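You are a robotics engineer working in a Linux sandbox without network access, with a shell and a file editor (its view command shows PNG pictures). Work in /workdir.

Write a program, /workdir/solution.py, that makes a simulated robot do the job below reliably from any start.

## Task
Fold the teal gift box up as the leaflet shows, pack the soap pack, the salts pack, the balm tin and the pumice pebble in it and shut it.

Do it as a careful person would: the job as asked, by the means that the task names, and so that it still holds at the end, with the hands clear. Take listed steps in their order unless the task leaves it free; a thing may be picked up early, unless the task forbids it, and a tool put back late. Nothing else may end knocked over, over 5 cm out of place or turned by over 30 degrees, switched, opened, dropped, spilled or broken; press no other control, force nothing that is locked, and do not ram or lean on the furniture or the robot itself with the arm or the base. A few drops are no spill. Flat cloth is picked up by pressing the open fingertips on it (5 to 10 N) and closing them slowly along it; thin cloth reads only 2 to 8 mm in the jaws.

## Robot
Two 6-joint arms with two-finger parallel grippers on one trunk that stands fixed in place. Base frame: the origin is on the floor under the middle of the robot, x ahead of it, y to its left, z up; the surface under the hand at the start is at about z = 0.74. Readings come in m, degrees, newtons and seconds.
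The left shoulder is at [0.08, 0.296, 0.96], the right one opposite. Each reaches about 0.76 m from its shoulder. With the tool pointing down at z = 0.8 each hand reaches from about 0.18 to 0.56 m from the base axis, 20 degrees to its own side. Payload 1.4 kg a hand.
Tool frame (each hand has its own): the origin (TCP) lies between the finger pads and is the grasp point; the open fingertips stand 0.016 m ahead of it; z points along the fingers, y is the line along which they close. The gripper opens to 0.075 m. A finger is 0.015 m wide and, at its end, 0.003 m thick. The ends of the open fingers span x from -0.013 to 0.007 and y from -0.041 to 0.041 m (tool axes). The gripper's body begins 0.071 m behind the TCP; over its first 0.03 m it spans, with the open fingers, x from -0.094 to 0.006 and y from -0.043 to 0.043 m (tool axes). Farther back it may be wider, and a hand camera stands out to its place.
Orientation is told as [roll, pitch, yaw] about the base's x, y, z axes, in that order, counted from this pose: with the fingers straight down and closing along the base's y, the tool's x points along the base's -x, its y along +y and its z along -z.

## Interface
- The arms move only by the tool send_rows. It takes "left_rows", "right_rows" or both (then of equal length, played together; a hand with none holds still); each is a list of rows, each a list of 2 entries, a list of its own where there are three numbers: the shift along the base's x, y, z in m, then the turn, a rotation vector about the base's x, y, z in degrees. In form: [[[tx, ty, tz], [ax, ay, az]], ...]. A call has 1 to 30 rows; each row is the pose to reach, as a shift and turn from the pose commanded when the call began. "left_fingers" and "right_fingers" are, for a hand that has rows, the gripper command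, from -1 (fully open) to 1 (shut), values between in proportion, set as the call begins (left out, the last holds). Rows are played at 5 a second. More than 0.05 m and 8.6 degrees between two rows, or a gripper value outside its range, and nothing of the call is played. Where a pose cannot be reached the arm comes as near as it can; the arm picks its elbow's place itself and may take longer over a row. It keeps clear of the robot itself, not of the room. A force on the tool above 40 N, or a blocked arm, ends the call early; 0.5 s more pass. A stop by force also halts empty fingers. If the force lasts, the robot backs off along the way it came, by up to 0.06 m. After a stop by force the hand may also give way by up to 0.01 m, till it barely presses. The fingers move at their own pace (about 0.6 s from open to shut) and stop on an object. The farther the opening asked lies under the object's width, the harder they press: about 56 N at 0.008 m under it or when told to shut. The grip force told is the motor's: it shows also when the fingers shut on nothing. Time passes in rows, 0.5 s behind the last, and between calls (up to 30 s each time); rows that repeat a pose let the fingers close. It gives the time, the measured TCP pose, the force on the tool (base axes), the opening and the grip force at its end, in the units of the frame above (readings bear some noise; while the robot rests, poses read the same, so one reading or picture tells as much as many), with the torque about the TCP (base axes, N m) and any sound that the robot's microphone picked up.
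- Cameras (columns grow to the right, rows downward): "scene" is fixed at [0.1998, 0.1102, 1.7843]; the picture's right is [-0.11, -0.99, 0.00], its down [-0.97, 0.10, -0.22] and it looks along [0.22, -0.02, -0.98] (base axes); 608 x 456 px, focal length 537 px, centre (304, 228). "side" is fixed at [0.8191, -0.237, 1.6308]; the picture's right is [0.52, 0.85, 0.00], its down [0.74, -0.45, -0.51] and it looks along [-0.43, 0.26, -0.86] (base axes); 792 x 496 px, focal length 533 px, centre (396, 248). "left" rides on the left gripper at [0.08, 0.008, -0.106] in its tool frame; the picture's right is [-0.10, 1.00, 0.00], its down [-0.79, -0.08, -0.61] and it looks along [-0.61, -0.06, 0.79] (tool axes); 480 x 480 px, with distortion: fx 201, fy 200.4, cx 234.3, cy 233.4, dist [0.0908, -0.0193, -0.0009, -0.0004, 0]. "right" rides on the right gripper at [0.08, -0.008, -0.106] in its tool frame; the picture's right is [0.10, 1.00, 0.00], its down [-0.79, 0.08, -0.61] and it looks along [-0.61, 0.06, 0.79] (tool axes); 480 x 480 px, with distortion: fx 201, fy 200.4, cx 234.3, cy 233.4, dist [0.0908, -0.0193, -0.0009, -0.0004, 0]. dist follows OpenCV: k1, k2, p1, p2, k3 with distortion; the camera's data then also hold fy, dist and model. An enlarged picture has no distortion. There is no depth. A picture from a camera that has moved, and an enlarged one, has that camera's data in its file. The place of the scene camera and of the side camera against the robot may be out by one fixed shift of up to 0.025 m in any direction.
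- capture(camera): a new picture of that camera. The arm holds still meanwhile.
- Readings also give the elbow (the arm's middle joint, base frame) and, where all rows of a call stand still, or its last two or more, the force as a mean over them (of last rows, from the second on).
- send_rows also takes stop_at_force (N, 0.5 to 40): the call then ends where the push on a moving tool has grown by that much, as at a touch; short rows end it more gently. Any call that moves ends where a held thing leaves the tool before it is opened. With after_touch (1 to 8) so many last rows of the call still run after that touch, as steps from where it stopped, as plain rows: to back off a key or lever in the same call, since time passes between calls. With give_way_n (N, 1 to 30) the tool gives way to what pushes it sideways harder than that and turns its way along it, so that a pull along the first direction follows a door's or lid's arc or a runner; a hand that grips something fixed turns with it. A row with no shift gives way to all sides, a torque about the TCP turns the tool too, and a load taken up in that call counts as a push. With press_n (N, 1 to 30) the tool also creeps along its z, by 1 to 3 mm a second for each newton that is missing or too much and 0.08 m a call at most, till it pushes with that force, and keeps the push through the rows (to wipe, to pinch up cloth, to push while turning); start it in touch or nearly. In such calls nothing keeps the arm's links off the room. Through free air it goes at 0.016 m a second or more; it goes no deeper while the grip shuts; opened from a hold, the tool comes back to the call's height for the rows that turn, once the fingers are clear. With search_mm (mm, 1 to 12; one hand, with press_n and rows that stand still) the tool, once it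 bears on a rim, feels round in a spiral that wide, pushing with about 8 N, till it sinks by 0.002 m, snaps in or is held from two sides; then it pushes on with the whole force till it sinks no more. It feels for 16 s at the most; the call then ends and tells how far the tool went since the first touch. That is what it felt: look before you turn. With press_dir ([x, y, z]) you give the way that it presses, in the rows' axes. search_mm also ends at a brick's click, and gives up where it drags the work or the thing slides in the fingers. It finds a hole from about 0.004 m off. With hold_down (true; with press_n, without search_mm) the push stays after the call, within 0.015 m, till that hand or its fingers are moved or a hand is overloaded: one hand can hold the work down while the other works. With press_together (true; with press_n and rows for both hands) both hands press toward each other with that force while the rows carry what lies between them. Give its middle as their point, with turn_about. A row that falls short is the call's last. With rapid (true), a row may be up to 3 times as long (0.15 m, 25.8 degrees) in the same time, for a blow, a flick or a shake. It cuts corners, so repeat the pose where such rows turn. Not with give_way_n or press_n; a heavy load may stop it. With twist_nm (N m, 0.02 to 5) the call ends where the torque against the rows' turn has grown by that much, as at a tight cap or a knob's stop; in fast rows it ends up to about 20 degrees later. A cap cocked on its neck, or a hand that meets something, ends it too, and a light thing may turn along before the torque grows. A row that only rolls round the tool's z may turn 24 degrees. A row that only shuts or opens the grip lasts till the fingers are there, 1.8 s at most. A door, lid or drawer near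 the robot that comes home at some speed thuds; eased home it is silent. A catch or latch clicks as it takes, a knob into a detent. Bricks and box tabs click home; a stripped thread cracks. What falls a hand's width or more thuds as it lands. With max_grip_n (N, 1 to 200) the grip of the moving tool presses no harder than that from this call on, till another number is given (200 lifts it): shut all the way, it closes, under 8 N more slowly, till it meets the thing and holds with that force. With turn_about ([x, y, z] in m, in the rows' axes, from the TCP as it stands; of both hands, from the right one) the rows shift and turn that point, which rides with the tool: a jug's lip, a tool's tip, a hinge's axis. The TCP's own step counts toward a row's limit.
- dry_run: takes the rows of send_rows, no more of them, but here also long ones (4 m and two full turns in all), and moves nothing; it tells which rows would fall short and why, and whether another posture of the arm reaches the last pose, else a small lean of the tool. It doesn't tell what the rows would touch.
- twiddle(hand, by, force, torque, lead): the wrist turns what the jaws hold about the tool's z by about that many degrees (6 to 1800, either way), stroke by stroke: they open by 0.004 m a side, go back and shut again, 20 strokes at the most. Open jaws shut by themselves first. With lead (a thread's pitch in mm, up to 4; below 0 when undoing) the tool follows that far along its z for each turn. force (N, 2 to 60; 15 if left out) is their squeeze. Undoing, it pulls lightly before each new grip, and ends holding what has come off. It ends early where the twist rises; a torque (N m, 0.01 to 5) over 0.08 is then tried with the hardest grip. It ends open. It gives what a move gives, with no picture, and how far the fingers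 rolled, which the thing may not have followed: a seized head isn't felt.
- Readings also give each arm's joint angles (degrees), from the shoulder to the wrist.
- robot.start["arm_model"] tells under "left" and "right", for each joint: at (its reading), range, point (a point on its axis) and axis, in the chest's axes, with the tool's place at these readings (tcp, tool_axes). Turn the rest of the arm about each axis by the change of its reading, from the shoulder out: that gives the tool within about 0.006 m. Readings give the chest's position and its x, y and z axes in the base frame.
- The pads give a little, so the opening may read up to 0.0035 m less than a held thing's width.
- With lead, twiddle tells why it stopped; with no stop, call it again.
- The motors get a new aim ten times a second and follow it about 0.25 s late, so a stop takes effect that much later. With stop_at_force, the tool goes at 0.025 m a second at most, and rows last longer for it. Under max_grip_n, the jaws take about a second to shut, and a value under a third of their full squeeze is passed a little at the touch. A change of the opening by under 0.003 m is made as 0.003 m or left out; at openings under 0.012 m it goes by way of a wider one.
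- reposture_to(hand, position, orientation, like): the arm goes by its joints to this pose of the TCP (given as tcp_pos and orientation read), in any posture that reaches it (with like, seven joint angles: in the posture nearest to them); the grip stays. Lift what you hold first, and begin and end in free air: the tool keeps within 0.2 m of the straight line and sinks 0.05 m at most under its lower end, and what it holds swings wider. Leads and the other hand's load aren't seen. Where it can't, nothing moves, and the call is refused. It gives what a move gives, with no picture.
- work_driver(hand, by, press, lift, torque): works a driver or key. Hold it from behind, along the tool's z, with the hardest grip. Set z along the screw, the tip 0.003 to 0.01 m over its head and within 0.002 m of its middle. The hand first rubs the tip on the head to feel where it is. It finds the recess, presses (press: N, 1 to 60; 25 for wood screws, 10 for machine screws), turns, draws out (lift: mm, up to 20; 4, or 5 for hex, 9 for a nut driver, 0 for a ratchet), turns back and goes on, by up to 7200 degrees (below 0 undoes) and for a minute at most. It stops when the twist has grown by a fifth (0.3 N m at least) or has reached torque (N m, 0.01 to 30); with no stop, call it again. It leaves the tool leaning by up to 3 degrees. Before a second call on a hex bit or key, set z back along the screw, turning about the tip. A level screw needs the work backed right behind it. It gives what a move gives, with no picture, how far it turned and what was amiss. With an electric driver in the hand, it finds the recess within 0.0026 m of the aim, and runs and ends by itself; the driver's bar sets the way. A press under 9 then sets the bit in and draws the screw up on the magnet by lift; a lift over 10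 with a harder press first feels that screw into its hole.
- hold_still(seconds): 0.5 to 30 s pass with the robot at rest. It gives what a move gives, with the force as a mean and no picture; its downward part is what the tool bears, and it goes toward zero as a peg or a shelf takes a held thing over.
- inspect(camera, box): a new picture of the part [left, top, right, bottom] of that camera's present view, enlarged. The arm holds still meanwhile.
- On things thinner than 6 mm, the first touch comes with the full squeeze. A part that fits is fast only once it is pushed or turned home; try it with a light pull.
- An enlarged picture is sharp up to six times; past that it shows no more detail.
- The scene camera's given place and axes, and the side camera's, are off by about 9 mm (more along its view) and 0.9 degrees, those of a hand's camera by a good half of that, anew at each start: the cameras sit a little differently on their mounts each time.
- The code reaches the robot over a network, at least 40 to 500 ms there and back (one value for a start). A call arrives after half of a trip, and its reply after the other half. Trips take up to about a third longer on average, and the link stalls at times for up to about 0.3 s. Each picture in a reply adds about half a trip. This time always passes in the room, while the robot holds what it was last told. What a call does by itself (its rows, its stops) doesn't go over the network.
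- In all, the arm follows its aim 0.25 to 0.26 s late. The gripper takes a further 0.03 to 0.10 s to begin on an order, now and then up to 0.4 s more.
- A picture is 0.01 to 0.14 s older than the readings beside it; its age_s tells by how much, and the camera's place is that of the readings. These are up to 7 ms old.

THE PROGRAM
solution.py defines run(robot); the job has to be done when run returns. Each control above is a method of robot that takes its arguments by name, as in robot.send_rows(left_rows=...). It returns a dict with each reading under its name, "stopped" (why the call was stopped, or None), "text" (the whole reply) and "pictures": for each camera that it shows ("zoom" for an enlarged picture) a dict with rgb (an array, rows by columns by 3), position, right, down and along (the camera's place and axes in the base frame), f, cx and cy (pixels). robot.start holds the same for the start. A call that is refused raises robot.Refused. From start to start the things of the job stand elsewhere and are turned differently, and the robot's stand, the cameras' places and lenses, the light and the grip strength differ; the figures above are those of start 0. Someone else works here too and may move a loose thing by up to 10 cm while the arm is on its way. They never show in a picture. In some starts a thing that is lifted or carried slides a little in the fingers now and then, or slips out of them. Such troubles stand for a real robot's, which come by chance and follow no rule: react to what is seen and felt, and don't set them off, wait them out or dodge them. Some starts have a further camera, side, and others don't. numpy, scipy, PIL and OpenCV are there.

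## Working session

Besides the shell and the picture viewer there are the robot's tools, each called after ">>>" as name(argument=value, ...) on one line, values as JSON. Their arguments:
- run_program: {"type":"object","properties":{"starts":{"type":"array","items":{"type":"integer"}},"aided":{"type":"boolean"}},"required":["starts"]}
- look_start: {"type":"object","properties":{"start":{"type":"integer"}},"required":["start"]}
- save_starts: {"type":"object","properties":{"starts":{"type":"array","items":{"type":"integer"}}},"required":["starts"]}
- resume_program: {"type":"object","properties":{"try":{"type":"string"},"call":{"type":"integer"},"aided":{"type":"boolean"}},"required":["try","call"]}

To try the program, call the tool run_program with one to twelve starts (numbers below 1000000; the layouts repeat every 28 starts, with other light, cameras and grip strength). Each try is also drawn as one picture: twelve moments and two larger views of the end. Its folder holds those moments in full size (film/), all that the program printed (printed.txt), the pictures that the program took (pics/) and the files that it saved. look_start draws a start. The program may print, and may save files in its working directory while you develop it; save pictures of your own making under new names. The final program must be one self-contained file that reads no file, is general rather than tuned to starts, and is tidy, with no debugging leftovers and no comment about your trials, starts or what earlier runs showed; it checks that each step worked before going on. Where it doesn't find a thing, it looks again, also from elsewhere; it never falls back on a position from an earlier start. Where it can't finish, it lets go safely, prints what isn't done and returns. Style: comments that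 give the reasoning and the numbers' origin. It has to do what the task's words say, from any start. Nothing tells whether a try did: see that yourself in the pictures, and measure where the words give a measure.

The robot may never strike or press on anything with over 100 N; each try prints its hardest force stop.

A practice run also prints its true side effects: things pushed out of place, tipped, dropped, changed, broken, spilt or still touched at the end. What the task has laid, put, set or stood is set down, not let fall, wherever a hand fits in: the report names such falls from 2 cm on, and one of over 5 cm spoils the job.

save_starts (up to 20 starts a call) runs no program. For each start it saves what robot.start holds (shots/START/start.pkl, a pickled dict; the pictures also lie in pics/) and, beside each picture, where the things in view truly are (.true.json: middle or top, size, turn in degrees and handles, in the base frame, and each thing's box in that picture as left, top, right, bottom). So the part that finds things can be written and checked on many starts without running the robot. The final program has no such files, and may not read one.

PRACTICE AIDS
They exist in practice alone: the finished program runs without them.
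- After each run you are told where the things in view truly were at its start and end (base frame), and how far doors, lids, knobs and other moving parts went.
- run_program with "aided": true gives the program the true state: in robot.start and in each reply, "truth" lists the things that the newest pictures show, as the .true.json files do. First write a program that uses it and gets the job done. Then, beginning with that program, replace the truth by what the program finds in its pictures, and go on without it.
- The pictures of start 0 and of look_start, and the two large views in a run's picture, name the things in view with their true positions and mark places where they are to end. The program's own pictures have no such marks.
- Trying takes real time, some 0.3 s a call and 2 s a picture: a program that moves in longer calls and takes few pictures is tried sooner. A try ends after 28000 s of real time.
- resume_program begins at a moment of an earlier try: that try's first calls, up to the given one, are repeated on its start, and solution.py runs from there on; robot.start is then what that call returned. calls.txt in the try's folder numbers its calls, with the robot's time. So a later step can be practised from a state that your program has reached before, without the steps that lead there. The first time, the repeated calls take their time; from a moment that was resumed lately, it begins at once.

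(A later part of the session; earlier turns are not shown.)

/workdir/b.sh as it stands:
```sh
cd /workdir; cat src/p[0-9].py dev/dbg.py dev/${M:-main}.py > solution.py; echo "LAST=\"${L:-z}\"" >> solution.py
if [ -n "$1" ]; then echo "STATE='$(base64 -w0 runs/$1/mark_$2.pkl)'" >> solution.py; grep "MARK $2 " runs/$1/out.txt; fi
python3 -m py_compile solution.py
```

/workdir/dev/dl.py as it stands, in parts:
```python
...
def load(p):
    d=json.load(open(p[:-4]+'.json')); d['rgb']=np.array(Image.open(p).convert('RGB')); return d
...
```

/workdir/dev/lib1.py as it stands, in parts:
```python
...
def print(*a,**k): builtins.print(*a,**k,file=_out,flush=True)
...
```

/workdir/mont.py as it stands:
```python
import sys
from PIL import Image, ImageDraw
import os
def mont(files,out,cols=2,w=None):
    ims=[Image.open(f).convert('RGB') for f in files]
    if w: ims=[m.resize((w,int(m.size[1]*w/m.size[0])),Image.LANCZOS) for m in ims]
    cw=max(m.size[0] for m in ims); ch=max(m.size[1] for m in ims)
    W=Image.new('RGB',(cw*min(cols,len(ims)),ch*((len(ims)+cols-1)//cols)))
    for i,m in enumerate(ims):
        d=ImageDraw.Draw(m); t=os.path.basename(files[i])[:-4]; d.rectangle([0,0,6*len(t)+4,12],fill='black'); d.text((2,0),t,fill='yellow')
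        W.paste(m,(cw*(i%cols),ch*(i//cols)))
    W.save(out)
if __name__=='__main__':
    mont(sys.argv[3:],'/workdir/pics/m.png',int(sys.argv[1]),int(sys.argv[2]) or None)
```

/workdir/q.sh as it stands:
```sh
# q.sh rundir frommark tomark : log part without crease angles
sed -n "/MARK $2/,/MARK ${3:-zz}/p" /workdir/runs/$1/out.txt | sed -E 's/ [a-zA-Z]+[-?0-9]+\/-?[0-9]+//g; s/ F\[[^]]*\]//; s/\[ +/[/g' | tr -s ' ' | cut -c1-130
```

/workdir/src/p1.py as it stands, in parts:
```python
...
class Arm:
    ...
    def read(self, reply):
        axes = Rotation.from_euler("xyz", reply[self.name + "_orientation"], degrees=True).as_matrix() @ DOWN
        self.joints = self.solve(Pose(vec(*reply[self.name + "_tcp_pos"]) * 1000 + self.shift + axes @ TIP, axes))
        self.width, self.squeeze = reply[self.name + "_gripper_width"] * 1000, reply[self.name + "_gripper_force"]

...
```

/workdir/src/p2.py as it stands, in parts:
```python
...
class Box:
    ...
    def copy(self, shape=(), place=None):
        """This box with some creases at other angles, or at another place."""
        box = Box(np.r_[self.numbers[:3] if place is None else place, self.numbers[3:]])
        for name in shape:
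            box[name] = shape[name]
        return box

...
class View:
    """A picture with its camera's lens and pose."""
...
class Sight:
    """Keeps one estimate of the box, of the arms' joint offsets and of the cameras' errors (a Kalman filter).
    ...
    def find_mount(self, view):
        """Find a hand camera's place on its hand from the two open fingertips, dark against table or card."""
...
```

View /workdir/runs/096_start104/film.png

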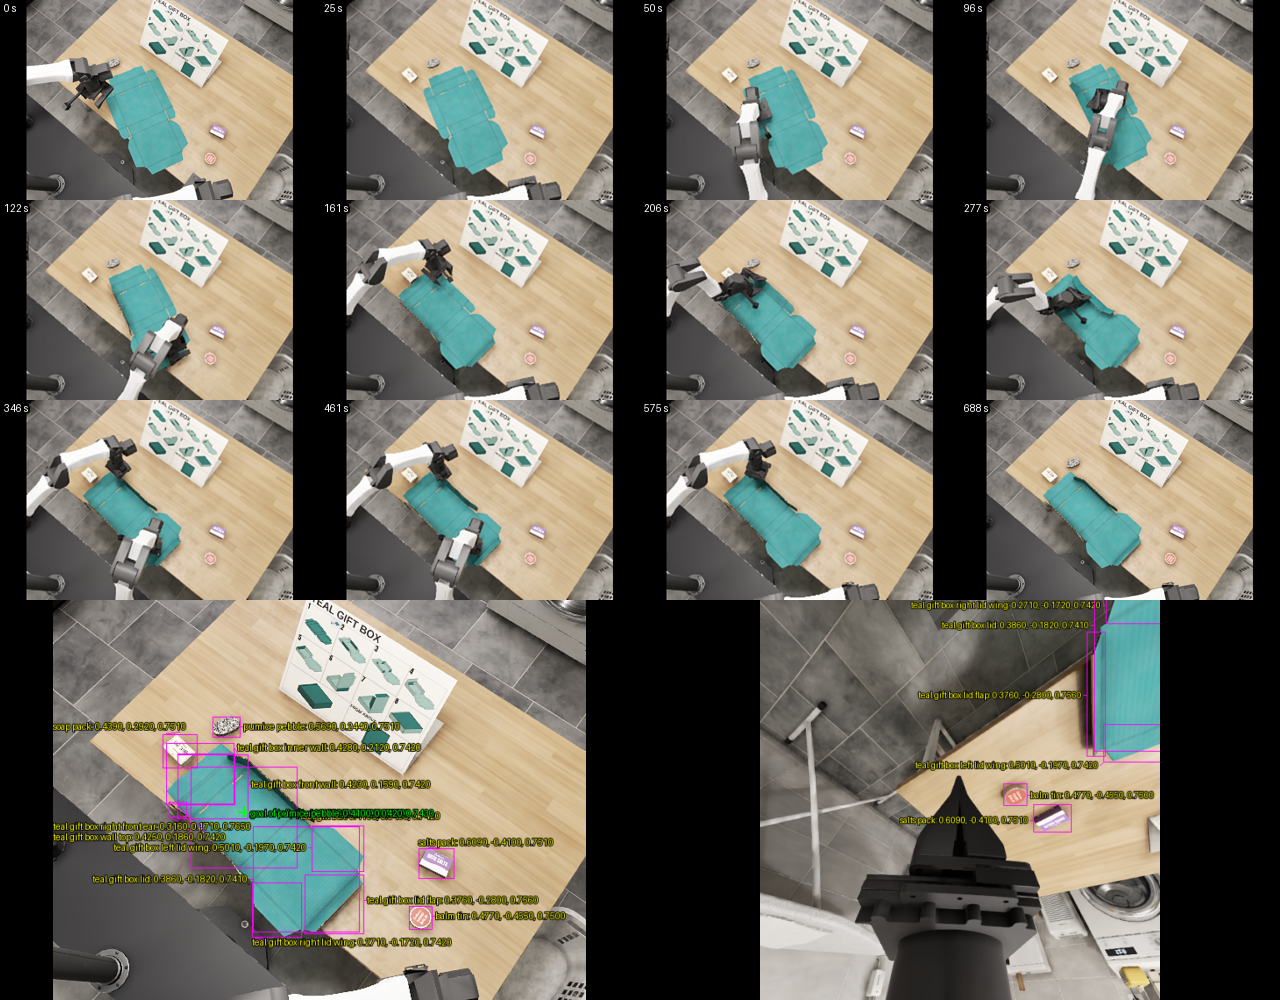

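```bash
cd /workdir; ls runs/096_start104 | head; ls runs/096_start104/pics | wc -l; ls runs/096_start104/pics | tr '\n' ' ' | cut -c1-1500; sed -n '150,200p' runs/096_start104/calls.txt | cut -c1-140
```

```text
calls.txt
film
film.png
pics
printed.txt
solution.py
290
000_left.json 000_left.png 000_right.json 000_right.png 000_scene.json 000_scene.png 000_side.json 000_side.png 002_scene.json 002_scene.png 004_left.json 004_left.png 005_right.json 005_right.png 008_left.json 008_left.png 009_right.json 009_right.png 011_left.json 011_left.png 012_right.json 012_right.png 017_zoom.json 017_zoom.png 018_zoom.json 018_zoom.png 019_zoom.json 019_zoom.png 020_zoom.json 020_zoom.png 023_zoom.json 023_zoom.png 024_right.json 024_right.png 033_zoom.json 033_zoom.png 034_right.json 034_right.png 043_zoom.json 043_zoom.png 044_right.json 044_right.png 047_zoom.json 047_zoom.png 048_right.json 048_right.png 062_zoom.json 062_zoom.png 063_right.json 063_right.png 066_zoom.json 066_zoom.png 067_right.json 067_right.png 076_zoom.json 076_zoom.png 077_right.json 077_right.png 085_zoom.json 085_zoom.png 086_right.json 086_right.png 093_zoom.json 093_zoom.png 096_zoom.json 096_zoom.png 099_zoom.json 099_zoom.png 100_right.json 100_right.png 104_zoom.json 104_zoom.png 105_left.json 105_left.png 113_zoom.json 113_zoom.png 114_left.json 114_left.png 122_zoom.json 122_zoom.png 123_left.json 123_left.png 132_zoom.json 132_zoom.png 133_left.json 133_left.png 141_zoom.json 141_zoom.png 142_left.json 142_left.png 150_zoom.json 150_zoom.png 151_left.json 151_left.png 154_zoom.json 154_zoom.png 155_left.json 155_left.png 166_zoom.json 166_zoom.png 167_left.json 167_left.png 171_zoom.json 171_zoom.png 172_right.json 172_right.png 175_zoom.json 175_zoom.png 176_left.j
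150 308.2 s send_rows
151 309.6 s send_rows
152 311.0 s send_rows
153 312.1 s send_rows
154 313.1 s send_rows
155 314.2 s send_rows
156 314.3 s inspect
157 314.4 s capture
158 321.8 s send_rows
159 322.6 s send_rows
160 325.2 s send_rows
161 325.2 s inspect
162 325.3 s capture
163 328.0 s send_rows
164 334.9 s send_rows
165 334.9 s inspect
166 335.1 s capture
167 336.8 s send_rows
168 338.1 s send_rows
169 339.5 s send_rows
170 340.9 s send_rows
171 342.2 s send_rows
172 343.2 s send_rows
173 344.4 s send_rows
174 345.6 s send_rows
175 345.6 s inspect
176 345.8 s capture
177 352.8 s send_rows
178 355.3 s send_rows
179 355.4 s inspect
180 355.5 s capture
181 358.2 s send_rows
182 365.4 s send_rows
183 365.5 s inspect
184 365.6 s capture
185 367.3 s send_rows
186 368.8 s send_rows
187 369.7 s send_rows
188 371.0 s send_rows
189 372.2 s send_rows
190 372.2 s inspect
191 372.3 s capture
192 379.6 s send_rows
193 380.4 s send_rows
194 383.0 s send_rows
195 383.1 s inspect
196 383.2 s capture
197 385.9 s send_rows
198 393.4 s send_rows
199 394.1 s send_rows
200 394.2 s inspect
```

```bash
cd /workdir && L=d ./b.sh && python3 mont.py 3 480 runs/096_start104/pics/17[56]_*.png runs/096_start104/pics/16[67]_*.png $(ls runs/096_start104/pics/18*_*.png | head -2)
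```

```text
(no output)
```

>>> run_program(starts=[104], aided=true)

```text
start 104: the program ran to its end; ended at 337 s after 152 calls; force stops 0; side effects: none; picture: runs/097_start104/film.png
truly, at the start (base frame, m): teal gift box middle [0.484, -0.009, 0.741], turned 153.0 degrees; soap pack middle [0.439, 0.29, 0.751], turned -97.0 degrees; teal gift box inside top [0.483, -0.011, 0.743], turned 153.0 degrees; salts pack middle [0.609, -0.41, 0.751], turned -79.0 degrees; balm tin middle [0.477, -0.455, 0.75], turned 1.0 degrees; pumice pebble middle [0.569, 0.244, 0.751], turned 152.0 degrees; teal gift box right side middle [0.372, 0.048, 0.741], turned to 0.0 degrees (shut 90.0, open 0.0); teal gift box right front ear middle [0.426, 0.152, 0.741], turned to -0.0 degrees (shut 90.0, open 0.0); teal gift box right back ear middle [0.32, -0.055, 0.741], turned to 0.0 degrees (shut 90.0, open 0.0); teal gift box front wall middle [0.537, 0.094, 0.741], turned to -0.0 degrees (shut 90.0, open 0.0); teal gift box lid flap middle [0.333, -0.305, 0.741], turned to 0.0 degrees (shut 90.0, open 0.0); teal gift box wall top middle [0.549, 0.118, 0.741], turned to -0.0 degrees (shut 90.0, open 0.0); teal gift box back wall middle [0.431, -0.112, 0.741], turned to -0.0 degrees (shut 90.0, open 0.0); teal gift box inner wall middle [0.561, 0.142, 0.741], turned to 0.0 degrees (shut 90.0, open 0.0); teal gift box right lid wing middle [0.276, -0.161, 0.741], turned to 0.0 degrees (shut 90.0, open 0.0); teal gift box lid middle [0.381, -0.211, 0.741], turned to -0.0 degrees (shut 90.0, open 0.0)
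truly, at the end (base frame, m): teal gift box middle [0.384, 0.055, 0.742], turned 174.0 degrees; soap pack middle [0.439, 0.291, 0.751], turned -96.0 degrees; teal gift box inside top [0.384, 0.053, 0.743], turned 174.0 degrees; salts pack middle [0.609, -0.41, 0.751], turned -79.0 degrees; balm tin middle [0.477, -0.455, 0.75], turned 1.0 degrees; pumice pebble middle [0.569, 0.244, 0.751], turned 152.0 degrees; teal gift box right lid wing middle [0.247, -0.162, 0.742], turned to 0.0 degrees (shut 90.0, open 0.0); teal gift box lid middle [0.362, -0.17, 0.741], turned to 1.0 degrees (shut 90.0, open 0.0); teal gift box right front ear middle [0.318, 0.152, 0.768], turned to 87.0 degrees (shut 90.0, open 0.0); teal gift box right back ear middle [0.265, -0.049, 0.766], turned to -8.8 degrees (shut 90.0, open 0.0); teal gift box right side middle [0.281, 0.065, 0.766], turned to 84.3 degrees (shut 90.0, open 0.0); teal gift box lid flap middle [0.352, -0.269, 0.756], turned to 48.8 degrees (shut 90.0, open 0.0); teal gift box back wall middle [0.373, -0.06, 0.742], turned to -1.3 degrees (shut 90.0, open 0.0); teal gift box front wall middle [0.395, 0.17, 0.742], turned to 0.4 degrees (shut 90.0, open 0.0); teal gift box wall top middle [0.398, 0.198, 0.742], turned to -0.0 degrees (shut 90.0, open 0.0); teal gift box inner wall middle [0.401, 0.224, 0.742], turned to -0.0 degrees (shut 90.0, open 0.0)
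truly, parts that move: teal gift box right side turns from 90 (shut) to 0 (open) degrees: 0 at the start, 0 to 144.9 on the way, 84.3 at the end; teal gift box right front ear turns from 90 (shut) to 0 (open) degrees: -0 at the start, -20.4 to 145.6 on the way, 87 at the end; teal gift box right back ear turns from 90 (shut) to 0 (open) degrees: 0 at the start, -20.8 to 0 on the way, -8.8 at the end; teal gift box front wall turns from 90 (shut) to 0 (open) degrees: -0 at the start, -0 to 1.1 on the way, 0.4 at the end; teal gift box lid flap turns from 90 (shut) to 0 (open) degrees: 0 at the start, 0 to 87.8 on the way, 48.8 at the end; teal gift box wall top turns from 90 (shut) to 0 (open) degrees: -0 at the start, -0.1 to -0 on the way, -0 at the end; teal gift box back wall turns from 90 (shut) to 0 (open) degrees: -0 at the start, -2 to 1.1 on the way, -1.3 at the end; teal gift box inner wall turns from 90 (shut) to 0 (open) degrees: 0 at the start, 0 to 0 on the way, -0 at the end
```

View /workdir/pics/m.png

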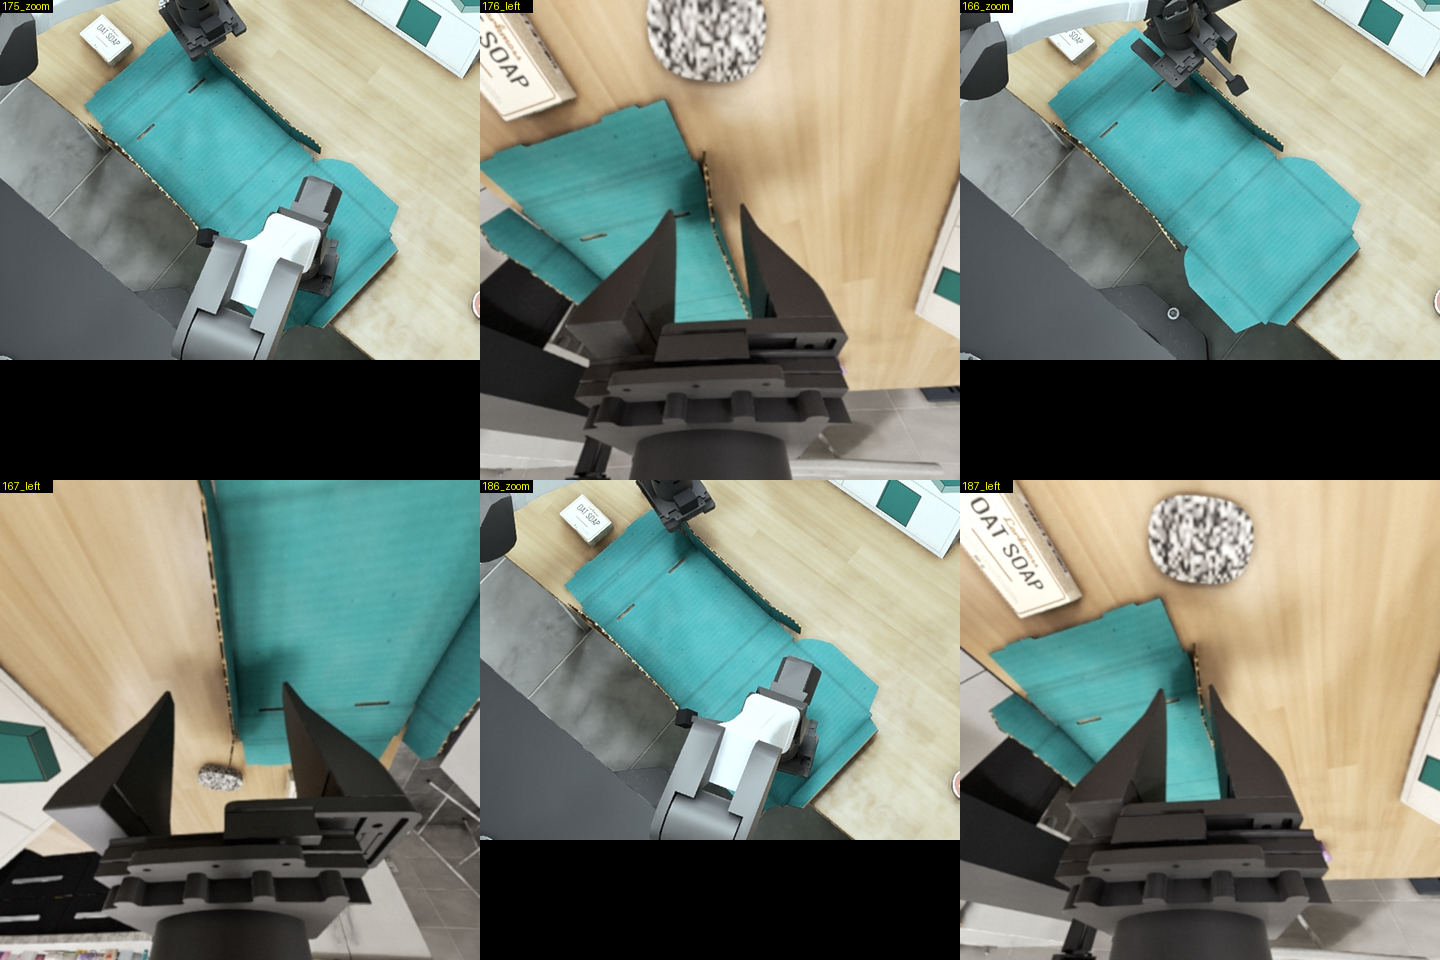

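```bash
cd /workdir && cat > solution.py <<'EOF'
import cv2
def run(robot):
    s=robot.start
    print({k:v for k,v in s.items() if k.startswith('left')}); print([l for l in s['text'].split('\n') if not l.startswith(('left_','right_','chest','truth'))])
    cv2.imwrite('a.png',robot.capture(camera='left')['pictures']['left']['rgb'][...,::-1])
    r=robot.hold_still(seconds=1); print(r['left_gripper_width'],r['left_gripper_force'])
    for sq in (50,200):
        r=robot.send_rows(left_rows=[[[0,0,0],[0,0,0]]]*4,left_fingers=1,max_grip_n=sq); print(r['left_gripper_width'],r['left_gripper_force'])
    print([(t['name'],t['now']) for t in r['truth'] if 'now' in t])
EOF
./q.sh 097_start104 a d | grep -E 'grip|grasp|weak|ear' | cut -c1-150; sed -n '140,407p' runs/096_start104/calls.txt | awk '{d=$2-p;p=$2; printf "%s%s", substr($4,1,1)=="s"?sprintf("%.1f",d):substr($4,1,1), ($4=="capture")?"\n":" "}' | sed -n '4,200p' | awk 'NR%3==1' | head -24
```

```text
17 flap near side right c[-101.5 -50. ] f[-0. -1.] lean -12 0..40 
36 flap near side right c[-101.5 0. ] f[-0. -1.] lean -36 0..58
43 grasp w2 g58 t-3 I(-13 34)
73 grasp w2 g58 t-2 I(-10 22)
108 grasp w2 g58 t-1 I(-3 25)
115 ear far front ear left [1, 0] top 146 
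125 grip l p[116 130 31] e[2 0 0] w2.2 g57 B[-7 3 0]
134 ear B[-6 4 0]
134 ear near front ear left [-1, 0] top 146 
144 grip l p[-103 118 31] e[-1 0 -1] w2.0 g56 B[-8 3 0]
152 ear B[-7 4 0]
7.4 0.8 2.6 i c
7.0 2.5 i c
7.3 0.8 2.6 i c
7.4 0.7 2.6 i c
6.9 5.0 5.1 i c
7.4 0.8 2.6 i c
5.3 3.6 i c
1.7 1.3 1.4 1.4 0.9 1.2 i c
5.9 5.9 i c
1.7 1.4 1.4 1.1 0.9 i c
2.2 i c
1.6 1.8 1.0 1.2 i c
2.0 i c
1.7 1.4 1.4 1.4 0.9 1.2 i c
2.0 i c
```

>>> resume_program(try="096_start104", call=186, aided=true)

```text
start 104: the program ran to its end; ended at 373 s after 4 calls; force stops 0; side effects: gift box lid is still touched; gift box left front ear is still touched; picture: runs/098_start104/film.png
truly, at the start (base frame, m): teal gift box middle [0.484, -0.009, 0.741], turned 153.0 degrees; soap pack middle [0.439, 0.29, 0.751], turned -97.0 degrees; teal gift box inside top [0.483, -0.011, 0.743], turned 153.0 degrees; salts pack middle [0.609, -0.41, 0.751], turned -79.0 degrees; balm tin middle [0.477, -0.455, 0.75], turned 1.0 degrees; pumice pebble middle [0.569, 0.244, 0.751], turned 152.0 degrees; teal gift box right side middle [0.372, 0.048, 0.741], turned to 0.0 degrees (shut 90.0, open 0.0); teal gift box right front ear middle [0.426, 0.152, 0.741], turned to -0.0 degrees (shut 90.0, open 0.0); teal gift box right back ear middle [0.32, -0.055, 0.741], turned to 0.0 degrees (shut 90.0, open 0.0); teal gift box front wall middle [0.537, 0.094, 0.741], turned to -0.0 degrees (shut 90.0, open 0.0); teal gift box lid flap middle [0.333, -0.305, 0.741], turned to 0.0 degrees (shut 90.0, open 0.0); teal gift box wall top middle [0.549, 0.118, 0.741], turned to -0.0 degrees (shut 90.0, open 0.0); teal gift box back wall middle [0.431, -0.112, 0.741], turned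 to -0.0 degrees (shut 90.0, open 0.0); teal gift box inner wall middle [0.561, 0.142, 0.741], turned to 0.0 degrees (shut 90.0, open 0.0); teal gift box right lid wing middle [0.276, -0.161, 0.741], turned to 0.0 degrees (shut 90.0, open 0.0); teal gift box lid middle [0.381, -0.211, 0.741], turned to -0.0 degrees (shut 90.0, open 0.0)
truly, at the end (base frame, m): teal gift box middle [0.409, 0.044, 0.742], turned 174.0 degrees; soap pack middle [0.439, 0.292, 0.751], turned -96.0 degrees; teal gift box inside top [0.409, 0.043, 0.743], turned 174.0 degrees; salts pack middle [0.609, -0.41, 0.751], turned -79.0 degrees; balm tin middle [0.477, -0.455, 0.75], turned 1.0 degrees; pumice pebble middle [0.569, 0.244, 0.751], turned 152.0 degrees; teal gift box left front ear middle [0.53, 0.15, 0.765], turned to -11.0 degrees (shut 90.0, open 0.0); teal gift box right lid wing middle [0.271, -0.172, 0.741], turned to 0.0 degrees (shut 90.0, open 0.0); teal gift box lid middle [0.386, -0.181, 0.741], turned to 0.2 degrees (shut 90.0, open 0.0); teal gift box right back ear middle [0.29, -0.059, 0.765], turned to -9.0 degrees (shut 90.0, open 0.0); teal gift box lid flap middle [0.376, -0.28, 0.756], turned to 49.4 degrees (shut 90.0, open 0.0); teal gift box back wall middle [0.397, -0.071, 0.742], turned to -0.2 degrees (shut 90.0, open 0.0); teal gift box wall top middle [0.423, 0.187, 0.742], turned to 0.7 degrees (shut 90.0, open 0.0); teal gift box inner wall middle [0.426, 0.213, 0.742], turned to 0.6 degrees (shut 90.0, open 0.0); teal gift box front wall middle [0.421, 0.16, 0.741], turned to 0.0 degrees (shut 90.0, open 0.0); teal gift box left side middle [0.512, 0.034, 0.766], turned to 84.2 degrees (shut 90.0, open 0.0)
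truly, parts that move: teal gift box right side turns from 90 (shut) to 0 (open) degrees: 0 at the start, 0 to 144.9 on the way, 85.6 at the end; teal gift box right front ear turns from 90 (shut) to 0 (open) degrees: -0 at the start, -20.6 to -0 on the way, -8.6 at the end; teal gift box right back ear turns from 90 (shut) to 0 (open) degrees: 0 at the start, -21 to 0 on the way, -9 at the end; teal gift box front wall turns from 90 (shut) to 0 (open) degrees: -0 at the start, -0 to 1.9 on the way, 0 at the end; teal gift box lid flap turns from 90 (shut) to 0 (open) degrees: 0 at the start, 0 to 88.9 on the way, 49.4 at the end; teal gift box wall top turns from 90 (shut) to 0 (open) degrees: -0 at the start, -0.1 to 0.8 on the way, 0.7 at the end; teal gift box back wall turns from 90 (shut) to 0 (open) degrees: -0 at the start, -1.8 to 4 on the way, -0.2 at the end; teal gift box inner wall turns from 90 (shut) to 0 (open) degrees: 0 at the start, -0.1 to 0.7 on the way, 0.6 at the end
{'left_tcp_pos': [0.5378, 0.1746, 0.7997], 'left_orientation': [-4.4, -0.7, -110.2], 'left_contact_force': [6.2, -2.2, 0.5], 'left_mean force': [3.72, -1.26, 1.51], 'left_moment': [0.01, 0.08, 0.0], 'left_gripper_width': 0.0, 'left_gripper_force': 33.5, 'left_joint angles': [19.6, 65.3, 0.0, 45.4, 73.7, 89.4, -90.6], 'left_elbow': [0.305, 0.2129, 1.0699], "left joints allow a turn about the tool's z of": [20.0, -30.0]}
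['clock: 368.8', "left joints allow a turn about the tool's z of: [20.0, -30.0]"]
0.0 33.1
0.0 33.0
0.0 33.9
[('teal gift box left front ear', -11.0), ('teal gift box right lid wing', 0.0), ('teal gift box lid', 0.2), ('teal gift box right back ear', -9.0), ('teal gift box lid flap', 49.4), ('teal gift box back wall', -0.2), ('teal gift box wall top', 0.7), ('teal gift box inner wall', 0.6), ('teal gift box front wall', 0.0), ('teal gift box left side', 84.2)]
```

```bash
cd /workdir && python3 mont.py 3 480 runs/098_start104/a.png runs/096_start104/pics/$(ls runs/096_start104/pics | grep 'left.png' | sed -n '/19[0-9]/p' | tail -1) $(ls runs/097_start104/v12*.jpg | tail -1); sed -n '/^class Sight/,/^class Overhead/p' src/p2.py | grep -v '#D$'
```

```text
class Sight:
    """Keeps one estimate of the box, of the arms' joint offsets and of the cameras' errors (a Kalman filter).

    The blank lies on a table of known height and its pattern is known, so each picture of it also calibrates
    the camera that took it, and with a hand camera the place of the fingertips against the card.
    """

    # After the box's numbers: for each camera its arm's six joint offsets, if it has one, its shift and its turn.
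    PARTS = {"left": slice(17, 29), "right": slice(29, 41), "scene": slice(41, 47)}
    APEX = vec(5.0, 39.8, 0.0)  # the fingertip's corner that stands out in the hand camera's picture

    def __init__(self, robot, arms):
        self.robot, self.arms = robot, {arm.name: arm for arm in arms}
        self.state = np.zeros(47)
        self.box = Box(self.state[:Box.SIZE])
        for arm in arms:
            arm.offset, arm.shift, _ = np.split(self.state[self.PARTS[arm.name]], [6, 9])
        hand = [1.0, 1.5, 1.5, 2.5, 2.5, 2.5, 4, 4, 4, 0.4, 0.4, 0.4]
        self.postures = {arm.name: arm.joints for arm in arms}  # at each arm's last picture
        self.cov = np.diag(vec(50, 50, 20, *[0.1] * len(CREASES), *hand, *hand, 12, 12, 15, 0.6, 0.6, 0.6) ** 2)
        self.bent = set()  # creases that have been worked on, and may creep or sag
        self.mounts = {}
        for arm in arms:
            view, pose = View(arm.name, robot.start["pictures"][arm.name]), arm.pose
            self.mounts[arm.name] = (view.eye - pose.p) @ pose.R, pose.R.T @ view.axes
        self.told_mounts = dict(self.mounts)
        self.scene = View("scene", robot.start["pictures"]["scene"])

    def take(self, camera, around=None):
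        """A new picture; of the scene camera, enlarged to the given points if there are any."""
        if around is None:
            view = View(camera, self.robot.capture(camera=camera)["pictures"][camera])
        else:
            self.place(self.scene)
            pixels, size = self.scene.project(around), self.scene.free.shape[::-1]
            corners = np.r_[np.clip(pixels.min(0) - 20, 0, vec(*size) - 40), np.clip(pixels.max(0) + 20, 40, size)]
            view = View(camera, self.robot.inspect(camera=camera, box=corners.astype(int).tolist())["pictures"]["zoom"])
        if camera in self.arms:  # the arm may have settled further since its last readings
            arm, (eye, axes) = self.arms[camera], self.told_mounts[camera]
            arm.joints = arm.solve(Pose(view.eye - view.axes @ axes.T @ eye + arm.shift, view.axes @ axes.T))
        self.place(view)
        view.hide(np.vstack([arm.present_balls() for arm in self.arms.values()]))
        return view

    def place(self, view):
        """Put a view's camera where the estimate has it. Gives the (axis, point) of each number that turns it."""
        error = self.state[self.PARTS[view.camera]]
        shifts = [(axis, None) for axis in np.eye(3)]
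        if view.camera == "scene":
            view.eye, view.axes = view.told_eye + error[:3], turn(error[3:]) @ view.told_axes
            return shifts + [(axis, view.eye) for axis in np.eye(3)]
        arm, (eye, axes) = self.arms[view.camera], self.mounts[view.camera]
        pose, joint_axes, joint_points = arm.chain(arm.joints + arm.offset)
        tool = pose.R @ turn(error[9:])
        view.eye, view.axes = pose.p + tool @ eye, tool @ axes
        return list(zip(joint_axes, joint_points)) + shifts + [(axis, pose.p) for axis in pose.R.T]

    def find_mount(self, view):
        """Find a hand camera's place on its hand from the two open fingertips, dark against table or card."""
        view.eye, view.axes = told, axes = self.told_mounts[view.camera]
        green = cv2.GaussianBlur(view.rgb[..., 1], (0, 0), 0.8)
        apexes = np.array([self.APEX, self.APEX * [1, -1, 1]])
        pixels = view.project(apexes)
        down = unit((pixels[0] - pixels[1])[::-1] * [-1, 1])
        # The tip's outline in pixels from its apex, outward and downward, traced in the pictures.
        outline = np.array([(-5.0, 12), (-4.5, 8.5), (-3.7, 5), (-2.5, 1.8), (-1, 0.2), (1, 0.2), (2.7, 2), (4.7, 5),
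                            (7, 8.5), (9.5, 12)])
        normals = unit(np.gradient(outline, axis=0)[:, ::-1] * [1, -1])
        shifts = np.stack(np.meshgrid(*[np.arange(-28, 28.1, 0.33)] * 2), -1).reshape(-1, 1, 2)
        found = []
        for pixel, opposite in (pixels, pixels[::-1]):
            frame = np.array([unit(pixel - opposite), down])
            outside, inside = (sample(green, pixel + shifts + (outline + side * normals) @ frame) for side in (1, -1))
            contrast = np.sqrt(np.maximum(outside - inside, 0)).mean(1) ** 2
            if contrast.max() < 20:
                return False
            found.append(pixel + shifts[contrast.argmax(), 0])

        def miss(eye):
            view.eye = eye
            return np.r_[(view.project(apexes) - found).ravel(), (eye - told) * 0.02]

        fit = least_squares(miss, told)
        if np.abs(fit.fun[:4]).max() > 2.5:
            return False
        self.mounts[view.camera] = fit.x, axes
        return True

    def loosen(self, shift, creases=(), by=0.0):
        """Allow for the box having slid by about so many mm, and for some creases having turned."""
        spread = np.zeros(len(self.state))
        spread[:3] = shift, shift, shift / 3
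        for name in creases:
            spread[3 + CREASES.index(name)] = by
        self.cov += np.diag(spread ** 2)

    def fix(self, creases):
        """These creases are locked at a right angle from now on."""
        for name in creases:
            i = 3 + CREASES.index(name)
            self.cov[i], self.cov[:, i], self.cov[i, i], self.state[i] = 0, 0, 0.1, 90
            self.bent.discard(name)

    def slopes(self, view, points, owner, pixels, across):
        """How many pixels each edge point moves across its edge for one unit of each number of the estimate."""
        pull = np.stack([((view.project(points + step) - pixels) * across).sum(1) for step in np.eye(3)], 1)

        def slope(axis, point):
            return pull @ axis if point is None else np.radians((pull * cross(axis, points - point)).sum(1))

        slopes = np.zeros((len(points), len(self.state)))
        slopes[:, :3] = np.column_stack([slope(EX, None), slope(EY, None), slope(EZ, self.box.origin)])
        frames = self.box.frames()
        for i, name in enumerate(CREASES):
            panel, (axes, shift) = PANELS[name], frames[name]
            carried = np.isin(owner, [other for other in PANELS if name in lineage(other)])
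            slopes[:, 3 + i] = carried * slope(axes @ panel.axis, axes @ panel.crease + shift)
        slopes[:, self.PARTS[view.camera]] = -np.column_stack([slope(*screw) for screw in self.place(view)])
        return slopes, norm(pull)

    def measure(self, view, reach, names):
        """For the model's edge points in a picture: miss in pixels, clearness, slopes and pixels per mm."""
        self.place(view)
        points, owner, pixels, across = view.edges(self.box, names)
        wide = reach > 6  # from far off, only the outer silhouette can be told from its neighbours
        if len(points):
            inside, outside = sample(view.silhouette(self.box), pixels + vec(-3, 6)[:, None, None] * across) > 0
            used = inside & ~(outside & wide)  # a panel that is seen edge-on shows no teal
            points, owner, pixels, across = points[used], owner[used], pixels[used], across[used]
        if len(points) < 8:
            return np.zeros(0), np.zeros(0), np.zeros((0, len(self.state))), np.zeros(0)
        return *view.drops(pixels, across, reach, wide), *self.slopes(view, points, owner, pixels, across)

    def fit(self, views, prior, reaches, names=PANELS):
        """Draw the model's edges onto the pictures'. Gives the new covariance and the part of them that match."""
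        known = np.linalg.inv(self.cov)
        for reach in reaches:
            miss, clear, slopes, scale = map(np.concatenate, zip(*[self.measure(view, reach, names) for view in views]))
            # Neighbouring points err alike, so each counts as no better than 1 pixel and 1 mm.
            weight = (clear > 0.3) * clear / (1 + scale ** 2 + (reach / 6) ** 2)
            step = np.zeros(len(self.state))
            for tolerance in (reach, reach / 2, reach / 4, reach / 4):
                trust = weight / (1 + ((miss - slopes @ step) / tolerance) ** 2) ** 2
                cov = np.linalg.inv(known + slopes.T @ (slopes * trust[:, None]))
                step = cov @ (slopes.T @ (trust * miss) + known @ (prior - self.state))
            self.state += step
        for view in views:
            self.place(view)
        return cov, ((clear > 0.3) & (np.abs(miss - slopes @ step) < 1 + scale)).sum() / (len(miss) + 10)

    def agreement(self, view, box, names):
        """How well some panels lie on the picture's cut edges, and the whole silhouette on its teal."""
        points, _, pixels, across = view.edges(box, names)
        score = 0.0
        if len(points):
            miss, clear = view.drops(pixels, across, 3)
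            score = (clear * (1 - (miss / 4) ** 2) - 0.35).sum()
        pixels_per_mm = view.focal[0] / norm(view.eye - box.to_base(PANELS[names[0]].crease))
        mask = view.silhouette(box) & view.free
        return score + cv2.mean(view.vote - 0.3, mask)[0] * cv2.countNonZero(mask) / (80 * pixels_per_mm ** 2)

    def update(self, views, slid=0.3, moved=()):
        """Take in pictures of one moment. `moved` holds, for each part that was worked on, the shapes to try.

        False, and nothing changed, if the model doesn't fit.
        """
        saved = self.state.copy(), self.cov.copy()
        worked = [name for shapes in moved for name in shapes[0]]
        self.bent.update(worked, [name for name in CREASES if "ear" in name and PANELS[name].parent in worked])
        self.loosen(slid, self.bent, 2)
        self.loosen(0, worked, 8)
        for view in views:
            if view.camera in self.arms:  # an arm's errors change with its posture
                joints, errors = self.arms[view.camera].joints, np.arange(9) + self.PARTS[view.camera].start
                change = 0.2 + min(np.abs(joints - self.postures[view.camera]).max() / 40, 1)
                self.cov[errors, errors] += change * vec(*[0.25] * 6, 1.5, 1.5, 1.5) ** 2
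                self.postures[view.camera] = joints
        prior = self.state.copy()
        still = [name for name in PANELS if not set(lineage(name)) & set(worked)]
        self.fit(views, prior, (40, 28, 18, 10, 5), still)
        for shapes in moved:
            names = [name for name in PANELS if set(lineage(name)) & set(shapes[0])]

            def score(shape):
                for name, angle in shape.items():
                    self.box[name] = Box(prior)[name] = angle
                return sum(self.agreement(view, self.box, names) for view in views)

            score(max(shapes, key=score))
        self.cov, matched = self.fit(views, prior, (5, 4, 3))
        if matched < 0.45:
            self.state[:], self.cov = saved
            for view in views:
                self.place(view)
        return matched >= 0.45

    def search(self, view, yaws):
        """Find the box anywhere in a whole scene picture, by sliding its silhouette over the teal."""
        votes = np.pad((view.vote - 0.3) * view.free, 100, constant_values=-1.3)
        for trials in (yaws, np.arange(-6, 7, 2)):
            results = []
            for yaw in self.state[2] + trials:
                box = Box(np.r_[self.state[:2], yaw, self.state[3:Box.SIZE]])
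                mask = view.silhouette(box)
                u, v, width, height = cv2.boundingRect(mask)
                match = cv2.matchTemplate(votes, mask[v:v + height, u:u + width].astype(np.float32), cv2.TM_CCORR)
                _, score, _, corner = cv2.minMaxLoc(match)
                results.append((score, yaw, *(view.project(box.origin) + corner - (u + 100, v + 100))))
            _, yaw, *pixel = max(results)
            place = least_squares(lambda xy: view.project(vec(*xy, TABLE)) - pixel, self.state[:2]).x
            self.state[:3] = *place, (yaw + 180) % 360 - 180

    def sees_lid_down(self):
        """Whether the white frame that is printed on the lid's outside (169 by 147 mm) lies level on top of the box."""
        steps = np.arange(-170.0, 171)
        grid = np.stack(np.broadcast_arrays(steps, steps[:, None], 51.0), -1)
        view = self.take("scene", self.box.to_base(grid[::85, ::85].reshape(-1, 3)))
        frame, parts = cv2.rectangle(np.zeros((148, 170), np.float32), (0, 0), (169, 147), 1), []
        for yaw in range(-15, 16):  # the box may have slid and turned under the hands
            red = sample(view.rgb, view.project(self.box.to_base(grid @ turn(EZ * yaw))))[..., 0]
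            lines = cv2.morphologyEx(red, cv2.MORPH_TOPHAT, np.ones((9, 9))) > 30
            parts.append(cv2.matchTemplate(lines.astype(np.float32), frame, cv2.TM_CCORR).max() / frame.sum())
        return max(parts) > 0.75  # the edges of an open box and of its contents cover less than half of it

    def table_edge(self, view):
        """The x of the table's near edge, which runs along y: where wood begins. None if it doesn't show."""
        xs, ys = np.arange(150.0, 380), np.arange(-450.0, 450, 4)
        pixels = view.project(np.stack(np.broadcast_arrays(xs, ys[:, None], TABLE), -1))
        bare = view.shows(pixels) & (sample(cv2.dilate(view.silhouette(self.box), np.ones((9, 9))), pixels) == 0)
        wood = -sample(view.teal, pixels)
        bare = bare[:, 6:] & bare[:, :-6]
        rise = ((wood[:, 6:] - wood[:, :-6]) * bare).sum(0) / (bare.sum(0) + 10)
        return xs[3 + rise.argmax()] if rise.max() > 6 else None


# The things to pack: length and width as they lie.
THINGS = {"soap pack": (75, 50), "pumice pebble": (74, 44), "salts pack": (70, 46), "balm tin": (52, 52)}
THING_HEIGHT = 22.0
Sighting = namedtuple("Sighting", "score place yaw")


def rim(name, yaw):
    """Points round a thing's top, and the heading across its edge at each. All four are superellipses."""
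    half, power = vec(*THINGS[name]) / 2 - 0.5, {"balm tin": 2, "pumice pebble": 2.4}.get(name, 30)
    rays = np.array([heading(angle)[:2] for angle in np.arange(5.6, 360, 11.25)])
    points = rays / (np.abs(rays) ** power).sum(1, keepdims=True) ** (1 / power)
    x, y = (np.sign(points) * np.abs(points) ** (power - 1) / half).T
    return points * half @ turn(EZ * yaw)[:2, :2].T, atan2(y, x) + yaw


class Overhead:
```

View /workdir/pics/m.png

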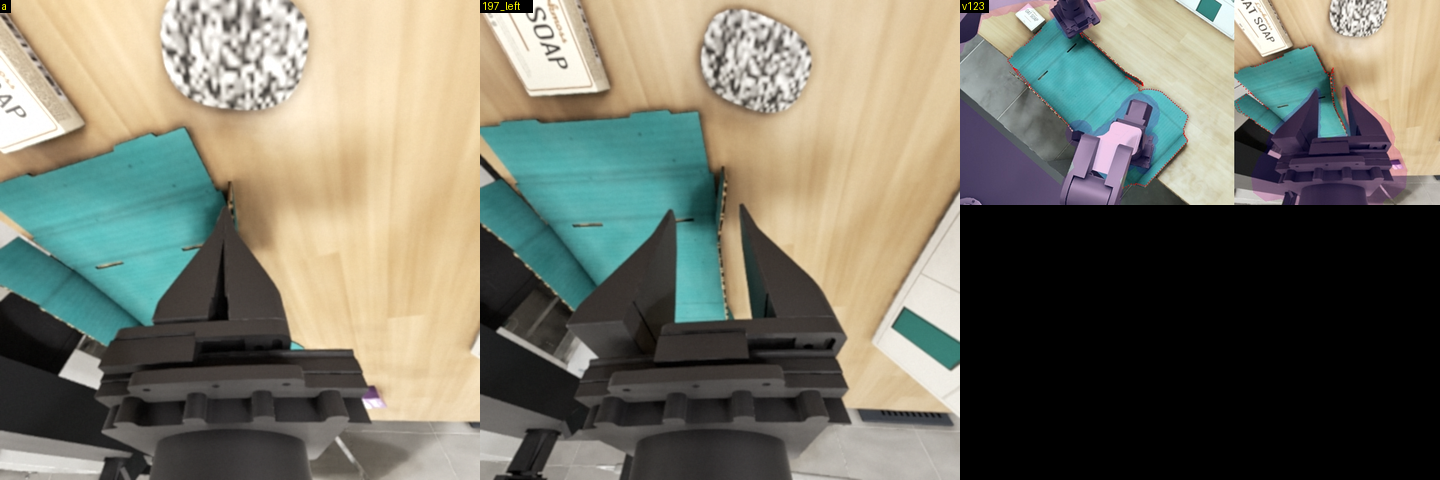

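```bash
cd /workdir && cat dev/o.py; cat runs/096_start104/pics/004_left.json | tr -d ' \n' | cut -c1-500; echo; sed -n '/^class View/,/def edges/p' src/p2.py | head -40; cat > dev/k1.py <<'EOF'
exec(open('dev/o.py').read())
import json,glob
def pic(f):
    d=json.load(open(f[:-4]+'.json')); d['rgb']=cv2.imread(f)[...,::-1].copy(); return d
d=pickle.load(open('runs/097_start104/mark_c.pkl','rb'))
print({k:(v[0],d['tm'][k][0]) for k,v in d['mounts'].items()})
class S0: APEX=Sight.APEX
for run in sorted(glob.glob('runs/09[67]_*')):
  for cam in('left','right'):
    out=[]
    for f in sorted(glob.glob(run+'/pics/*_%s.png'%cam))[1:4]:
        s=S0(); s.told_mounts=d['tm']; s.mounts={}
        out.append(str(s.mounts[cam][0]-d['tm'][cam][0]) if Sight.find_mount(s,View(cam,pic(f))) else 'no')
    print(run[5:],cam,*out)
EOF
python3 dev/k1.py
```

```text
import pickle,time,sys,os
for f in ('src/p1','src/p2','src/p3','dev/dbg'):
    if os.path.exists(f'/workdir/{f}.py'): exec(compile(open(f'/workdir/{f}.py').read(),f'/workdir/{f}.py','exec'))
class Fake: pass
r=Fake(); r.start=pickle.load(open('/workdir/shots/0/start.pkl','rb')); m=Motion(r)
{"position":[0.3216,0.2465,1.0594],"right":[0.1066,0.9943,0.0041],"down":[0.7851,-0.0866,0.6133],"along":[0.6102,-0.0623,-0.7898],"f":201.0,"cx":234.3,"cy":233.4,"fy":200.4,"dist":[0.0908,-0.0193,-0.0009,-0.0004,0],"model":"radial","age_s":0.137}

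class View:
    """A picture with its camera's lens and pose."""

    def __init__(self, camera, picture):
        self.camera = camera
        self.rgb = picture["rgb"].astype(np.float32)
        self.focal = vec(picture["f"], picture.get("fy") or picture["f"])
        self.centre = vec(picture["cx"], picture["cy"]) - 0.5
        self.dist = np.zeros(5) if picture.get("dist") is None else picture["dist"]
        self.eye = self.told_eye = vec(*picture["position"]) * 1000
        self.axes = self.told_axes = turn(turn_of(np.column_stack([picture[k] for k in ("right", "down", "along")])))
        red, green, blue = np.moveaxis(self.rgb, -1, 0)
        self.teal = cv2.GaussianBlur((green + blue) / 2 - red, (0, 0), 0.7)
        # Whatever the shade: +1 on the card, -1 on the wooden table, about 0 on black, grey and white.
        self.vote = np.clip(self.teal / (self.rgb.mean(-1) + 25) * 4, -1, 1)
        self.free = np.ones(self.teal.shape, np.uint8)  # pixels that no arm hides

    def project(self, points):
        local = (points - self.eye) @ self.axes
        xy = local[..., :2] / np.maximum(local[..., 2:], 1.0)
        x, y = xy[..., :1], xy[..., 1:]
        k1, k2, p1, p2 = self.dist[:4]
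        r2 = np.minimum(x * x + y * y, 3.5)  # the lens model holds only a little beyond the picture's corners
        skew = np.clip(2 * (p1 * y + p2 * x), -0.1, 0.1)
        return (xy * (1 + k1 * r2 + k2 * r2 * r2 + skew) + r2 * vec(p2, p1)) * self.focal + self.centre

    def hide(self, balls):
        """Mark what lies behind the crossbar and some balls, with a margin for the roughness of that model."""
        self.free[:] = 1
        if self.camera == "scene":
            corners = CROSSBAR + CROSSBAR_REACH * list(itertools.product((-1, 1), repeat=3))
            cv2.fillConvexPoly(self.free, cv2.convexHull(self.project(corners).astype(np.int32)), 0)
        rays = unit(balls[:, :3] - self.eye)
        u = unit(cross(rays, self.axes[:, 1]))
        angles = np.arange(0, 360, 30)[:, None, None]
        rings = balls[:, :3] + (balls[:, 3:] * 1.2 + 3) * (u * cos(angles) + cross(rays, u) * sin(angles))
        ahead = ((rings - self.eye) @ self.axes[:, 2]).min(0) > 5
        for ring in np.moveaxis(self.project(rings[:, ahead]), 1, 0):
            cv2.fillConvexPoly(self.free, ring.astype(np.int32), 0)

{'left': (array([  72. ,   12.4, -117. ]), array([  78.9,    6.9, -121.4])), 'right': (array([  82.1,  -10.8, -127. ]), array([  79.5,   -8.1, -121.9]))}
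096_start100 left [12.1  3.1 -7.6] [12.   3.1 -7.7] [11.7  3.2 -7.3]
096_start100 right [-0.5  2.6 -2.9] [-0.5  2.6 -2.9] [-0.5  2.6 -2.9]
096_start101 left [ 9.   2.3 -5.5] [ 9.3  2.2 -5.9] [ 9.1  2.3 -5.4]
096_start101 right [-7.2  3.4  3.1] [-7.   3.3  3.2] [-7.   3.3  3.2]
096_start102 left [ 0.5 -1.4 -1. ] [ 0.5 -1.4 -1. ] [ 1.7 -2.2 -4.3]
096_start102 right [ 3.5  8.6 -1.3] [ 3.5  8.6 -1.4] [ 3.8  8.8 -1.7]
096_start103 left [ 0.   9.4 -2. ] [ 0.   9.4 -2. ] [  7.8   7.2 -13.4]
096_start103 right [ 5.5  1.7 -4.2] [ 5.5  1.7 -4.2] [ 5.4  1.7 -4.3]
096_start104 left [-6.8  5.5  4.5] [-6.9  5.5  4.4] [  3.9   1.4 -12.5]
096_start104 right [ 2.7 -2.7 -5.2] [ 2.7 -2.7 -5.2] [ 2.7 -2.7 -5.2]
096_start105 left [ 3.9 -1.5 -8.2] [ 3.9 -1.5 -8.2] [ 4.6 -1.9 -8.8]
096_start105 right [ 1.6 -4.   0.2] [ 1.7 -4.   0.3] [ 2.  -3.8 -0.7]
096_start106 left [-2.9  4.  -1.8] [-3.   4.  -1.9] [-2.9  4.  -1.8]
096_start106 right [-3.4  5.4  3.3] [-3.4  5.4  3.3] [-3.4  5.4  3.3]
096_start107 left [-4.4 -4.4  6.6] [-4.5 -4.4  6.5] [-4.5 -4.4  6.5]
096_start107 right no [-2.9  0.3  4.9] [-2.9  0.3  4.9]
096_start108 left [ 5.1 -3.8  1.8] [ 5.  -3.8  1.7] [ 6.  -4.1  1. ]
096_start108 right [-3.7  2.6  6. ] [-3.8  2.5  6.4] [-3.5  2.7  5.6]
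096_start109 left [-1.5  0.1 -1.2] no no
096_start109 right [ 1.  -1.3  1.1] [ 0.9 -1.3  1. ] [ 0.9 -1.3  1. ]
096_start110 left [ 0.8  4.1 10.4] [ 0.7  4.1 10.3] no
096_start110 right [ 1.8  2.3 -2.7] [ 1.6  2.3 -2.7] [ 1.9  2.4 -3.1]
096_start111 left [ 0.9 -1.5 -5.5] [ 1.1 -1.6 -5.8] [ 1.1 -1.6 -5.8]
096_start111 right [-2.  -1.2  1.6] [-2.  -1.2  1.6] [-2.1 -1.2  1.5]
097_start104 left [-6.8  5.5  4.5] [-6.9  5.5  4.4] no
097_start104 right [ 2.7 -2.7 -5.2] [ 2.7 -2.7 -5.2] [ 2.7 -2.7 -5.2]
```

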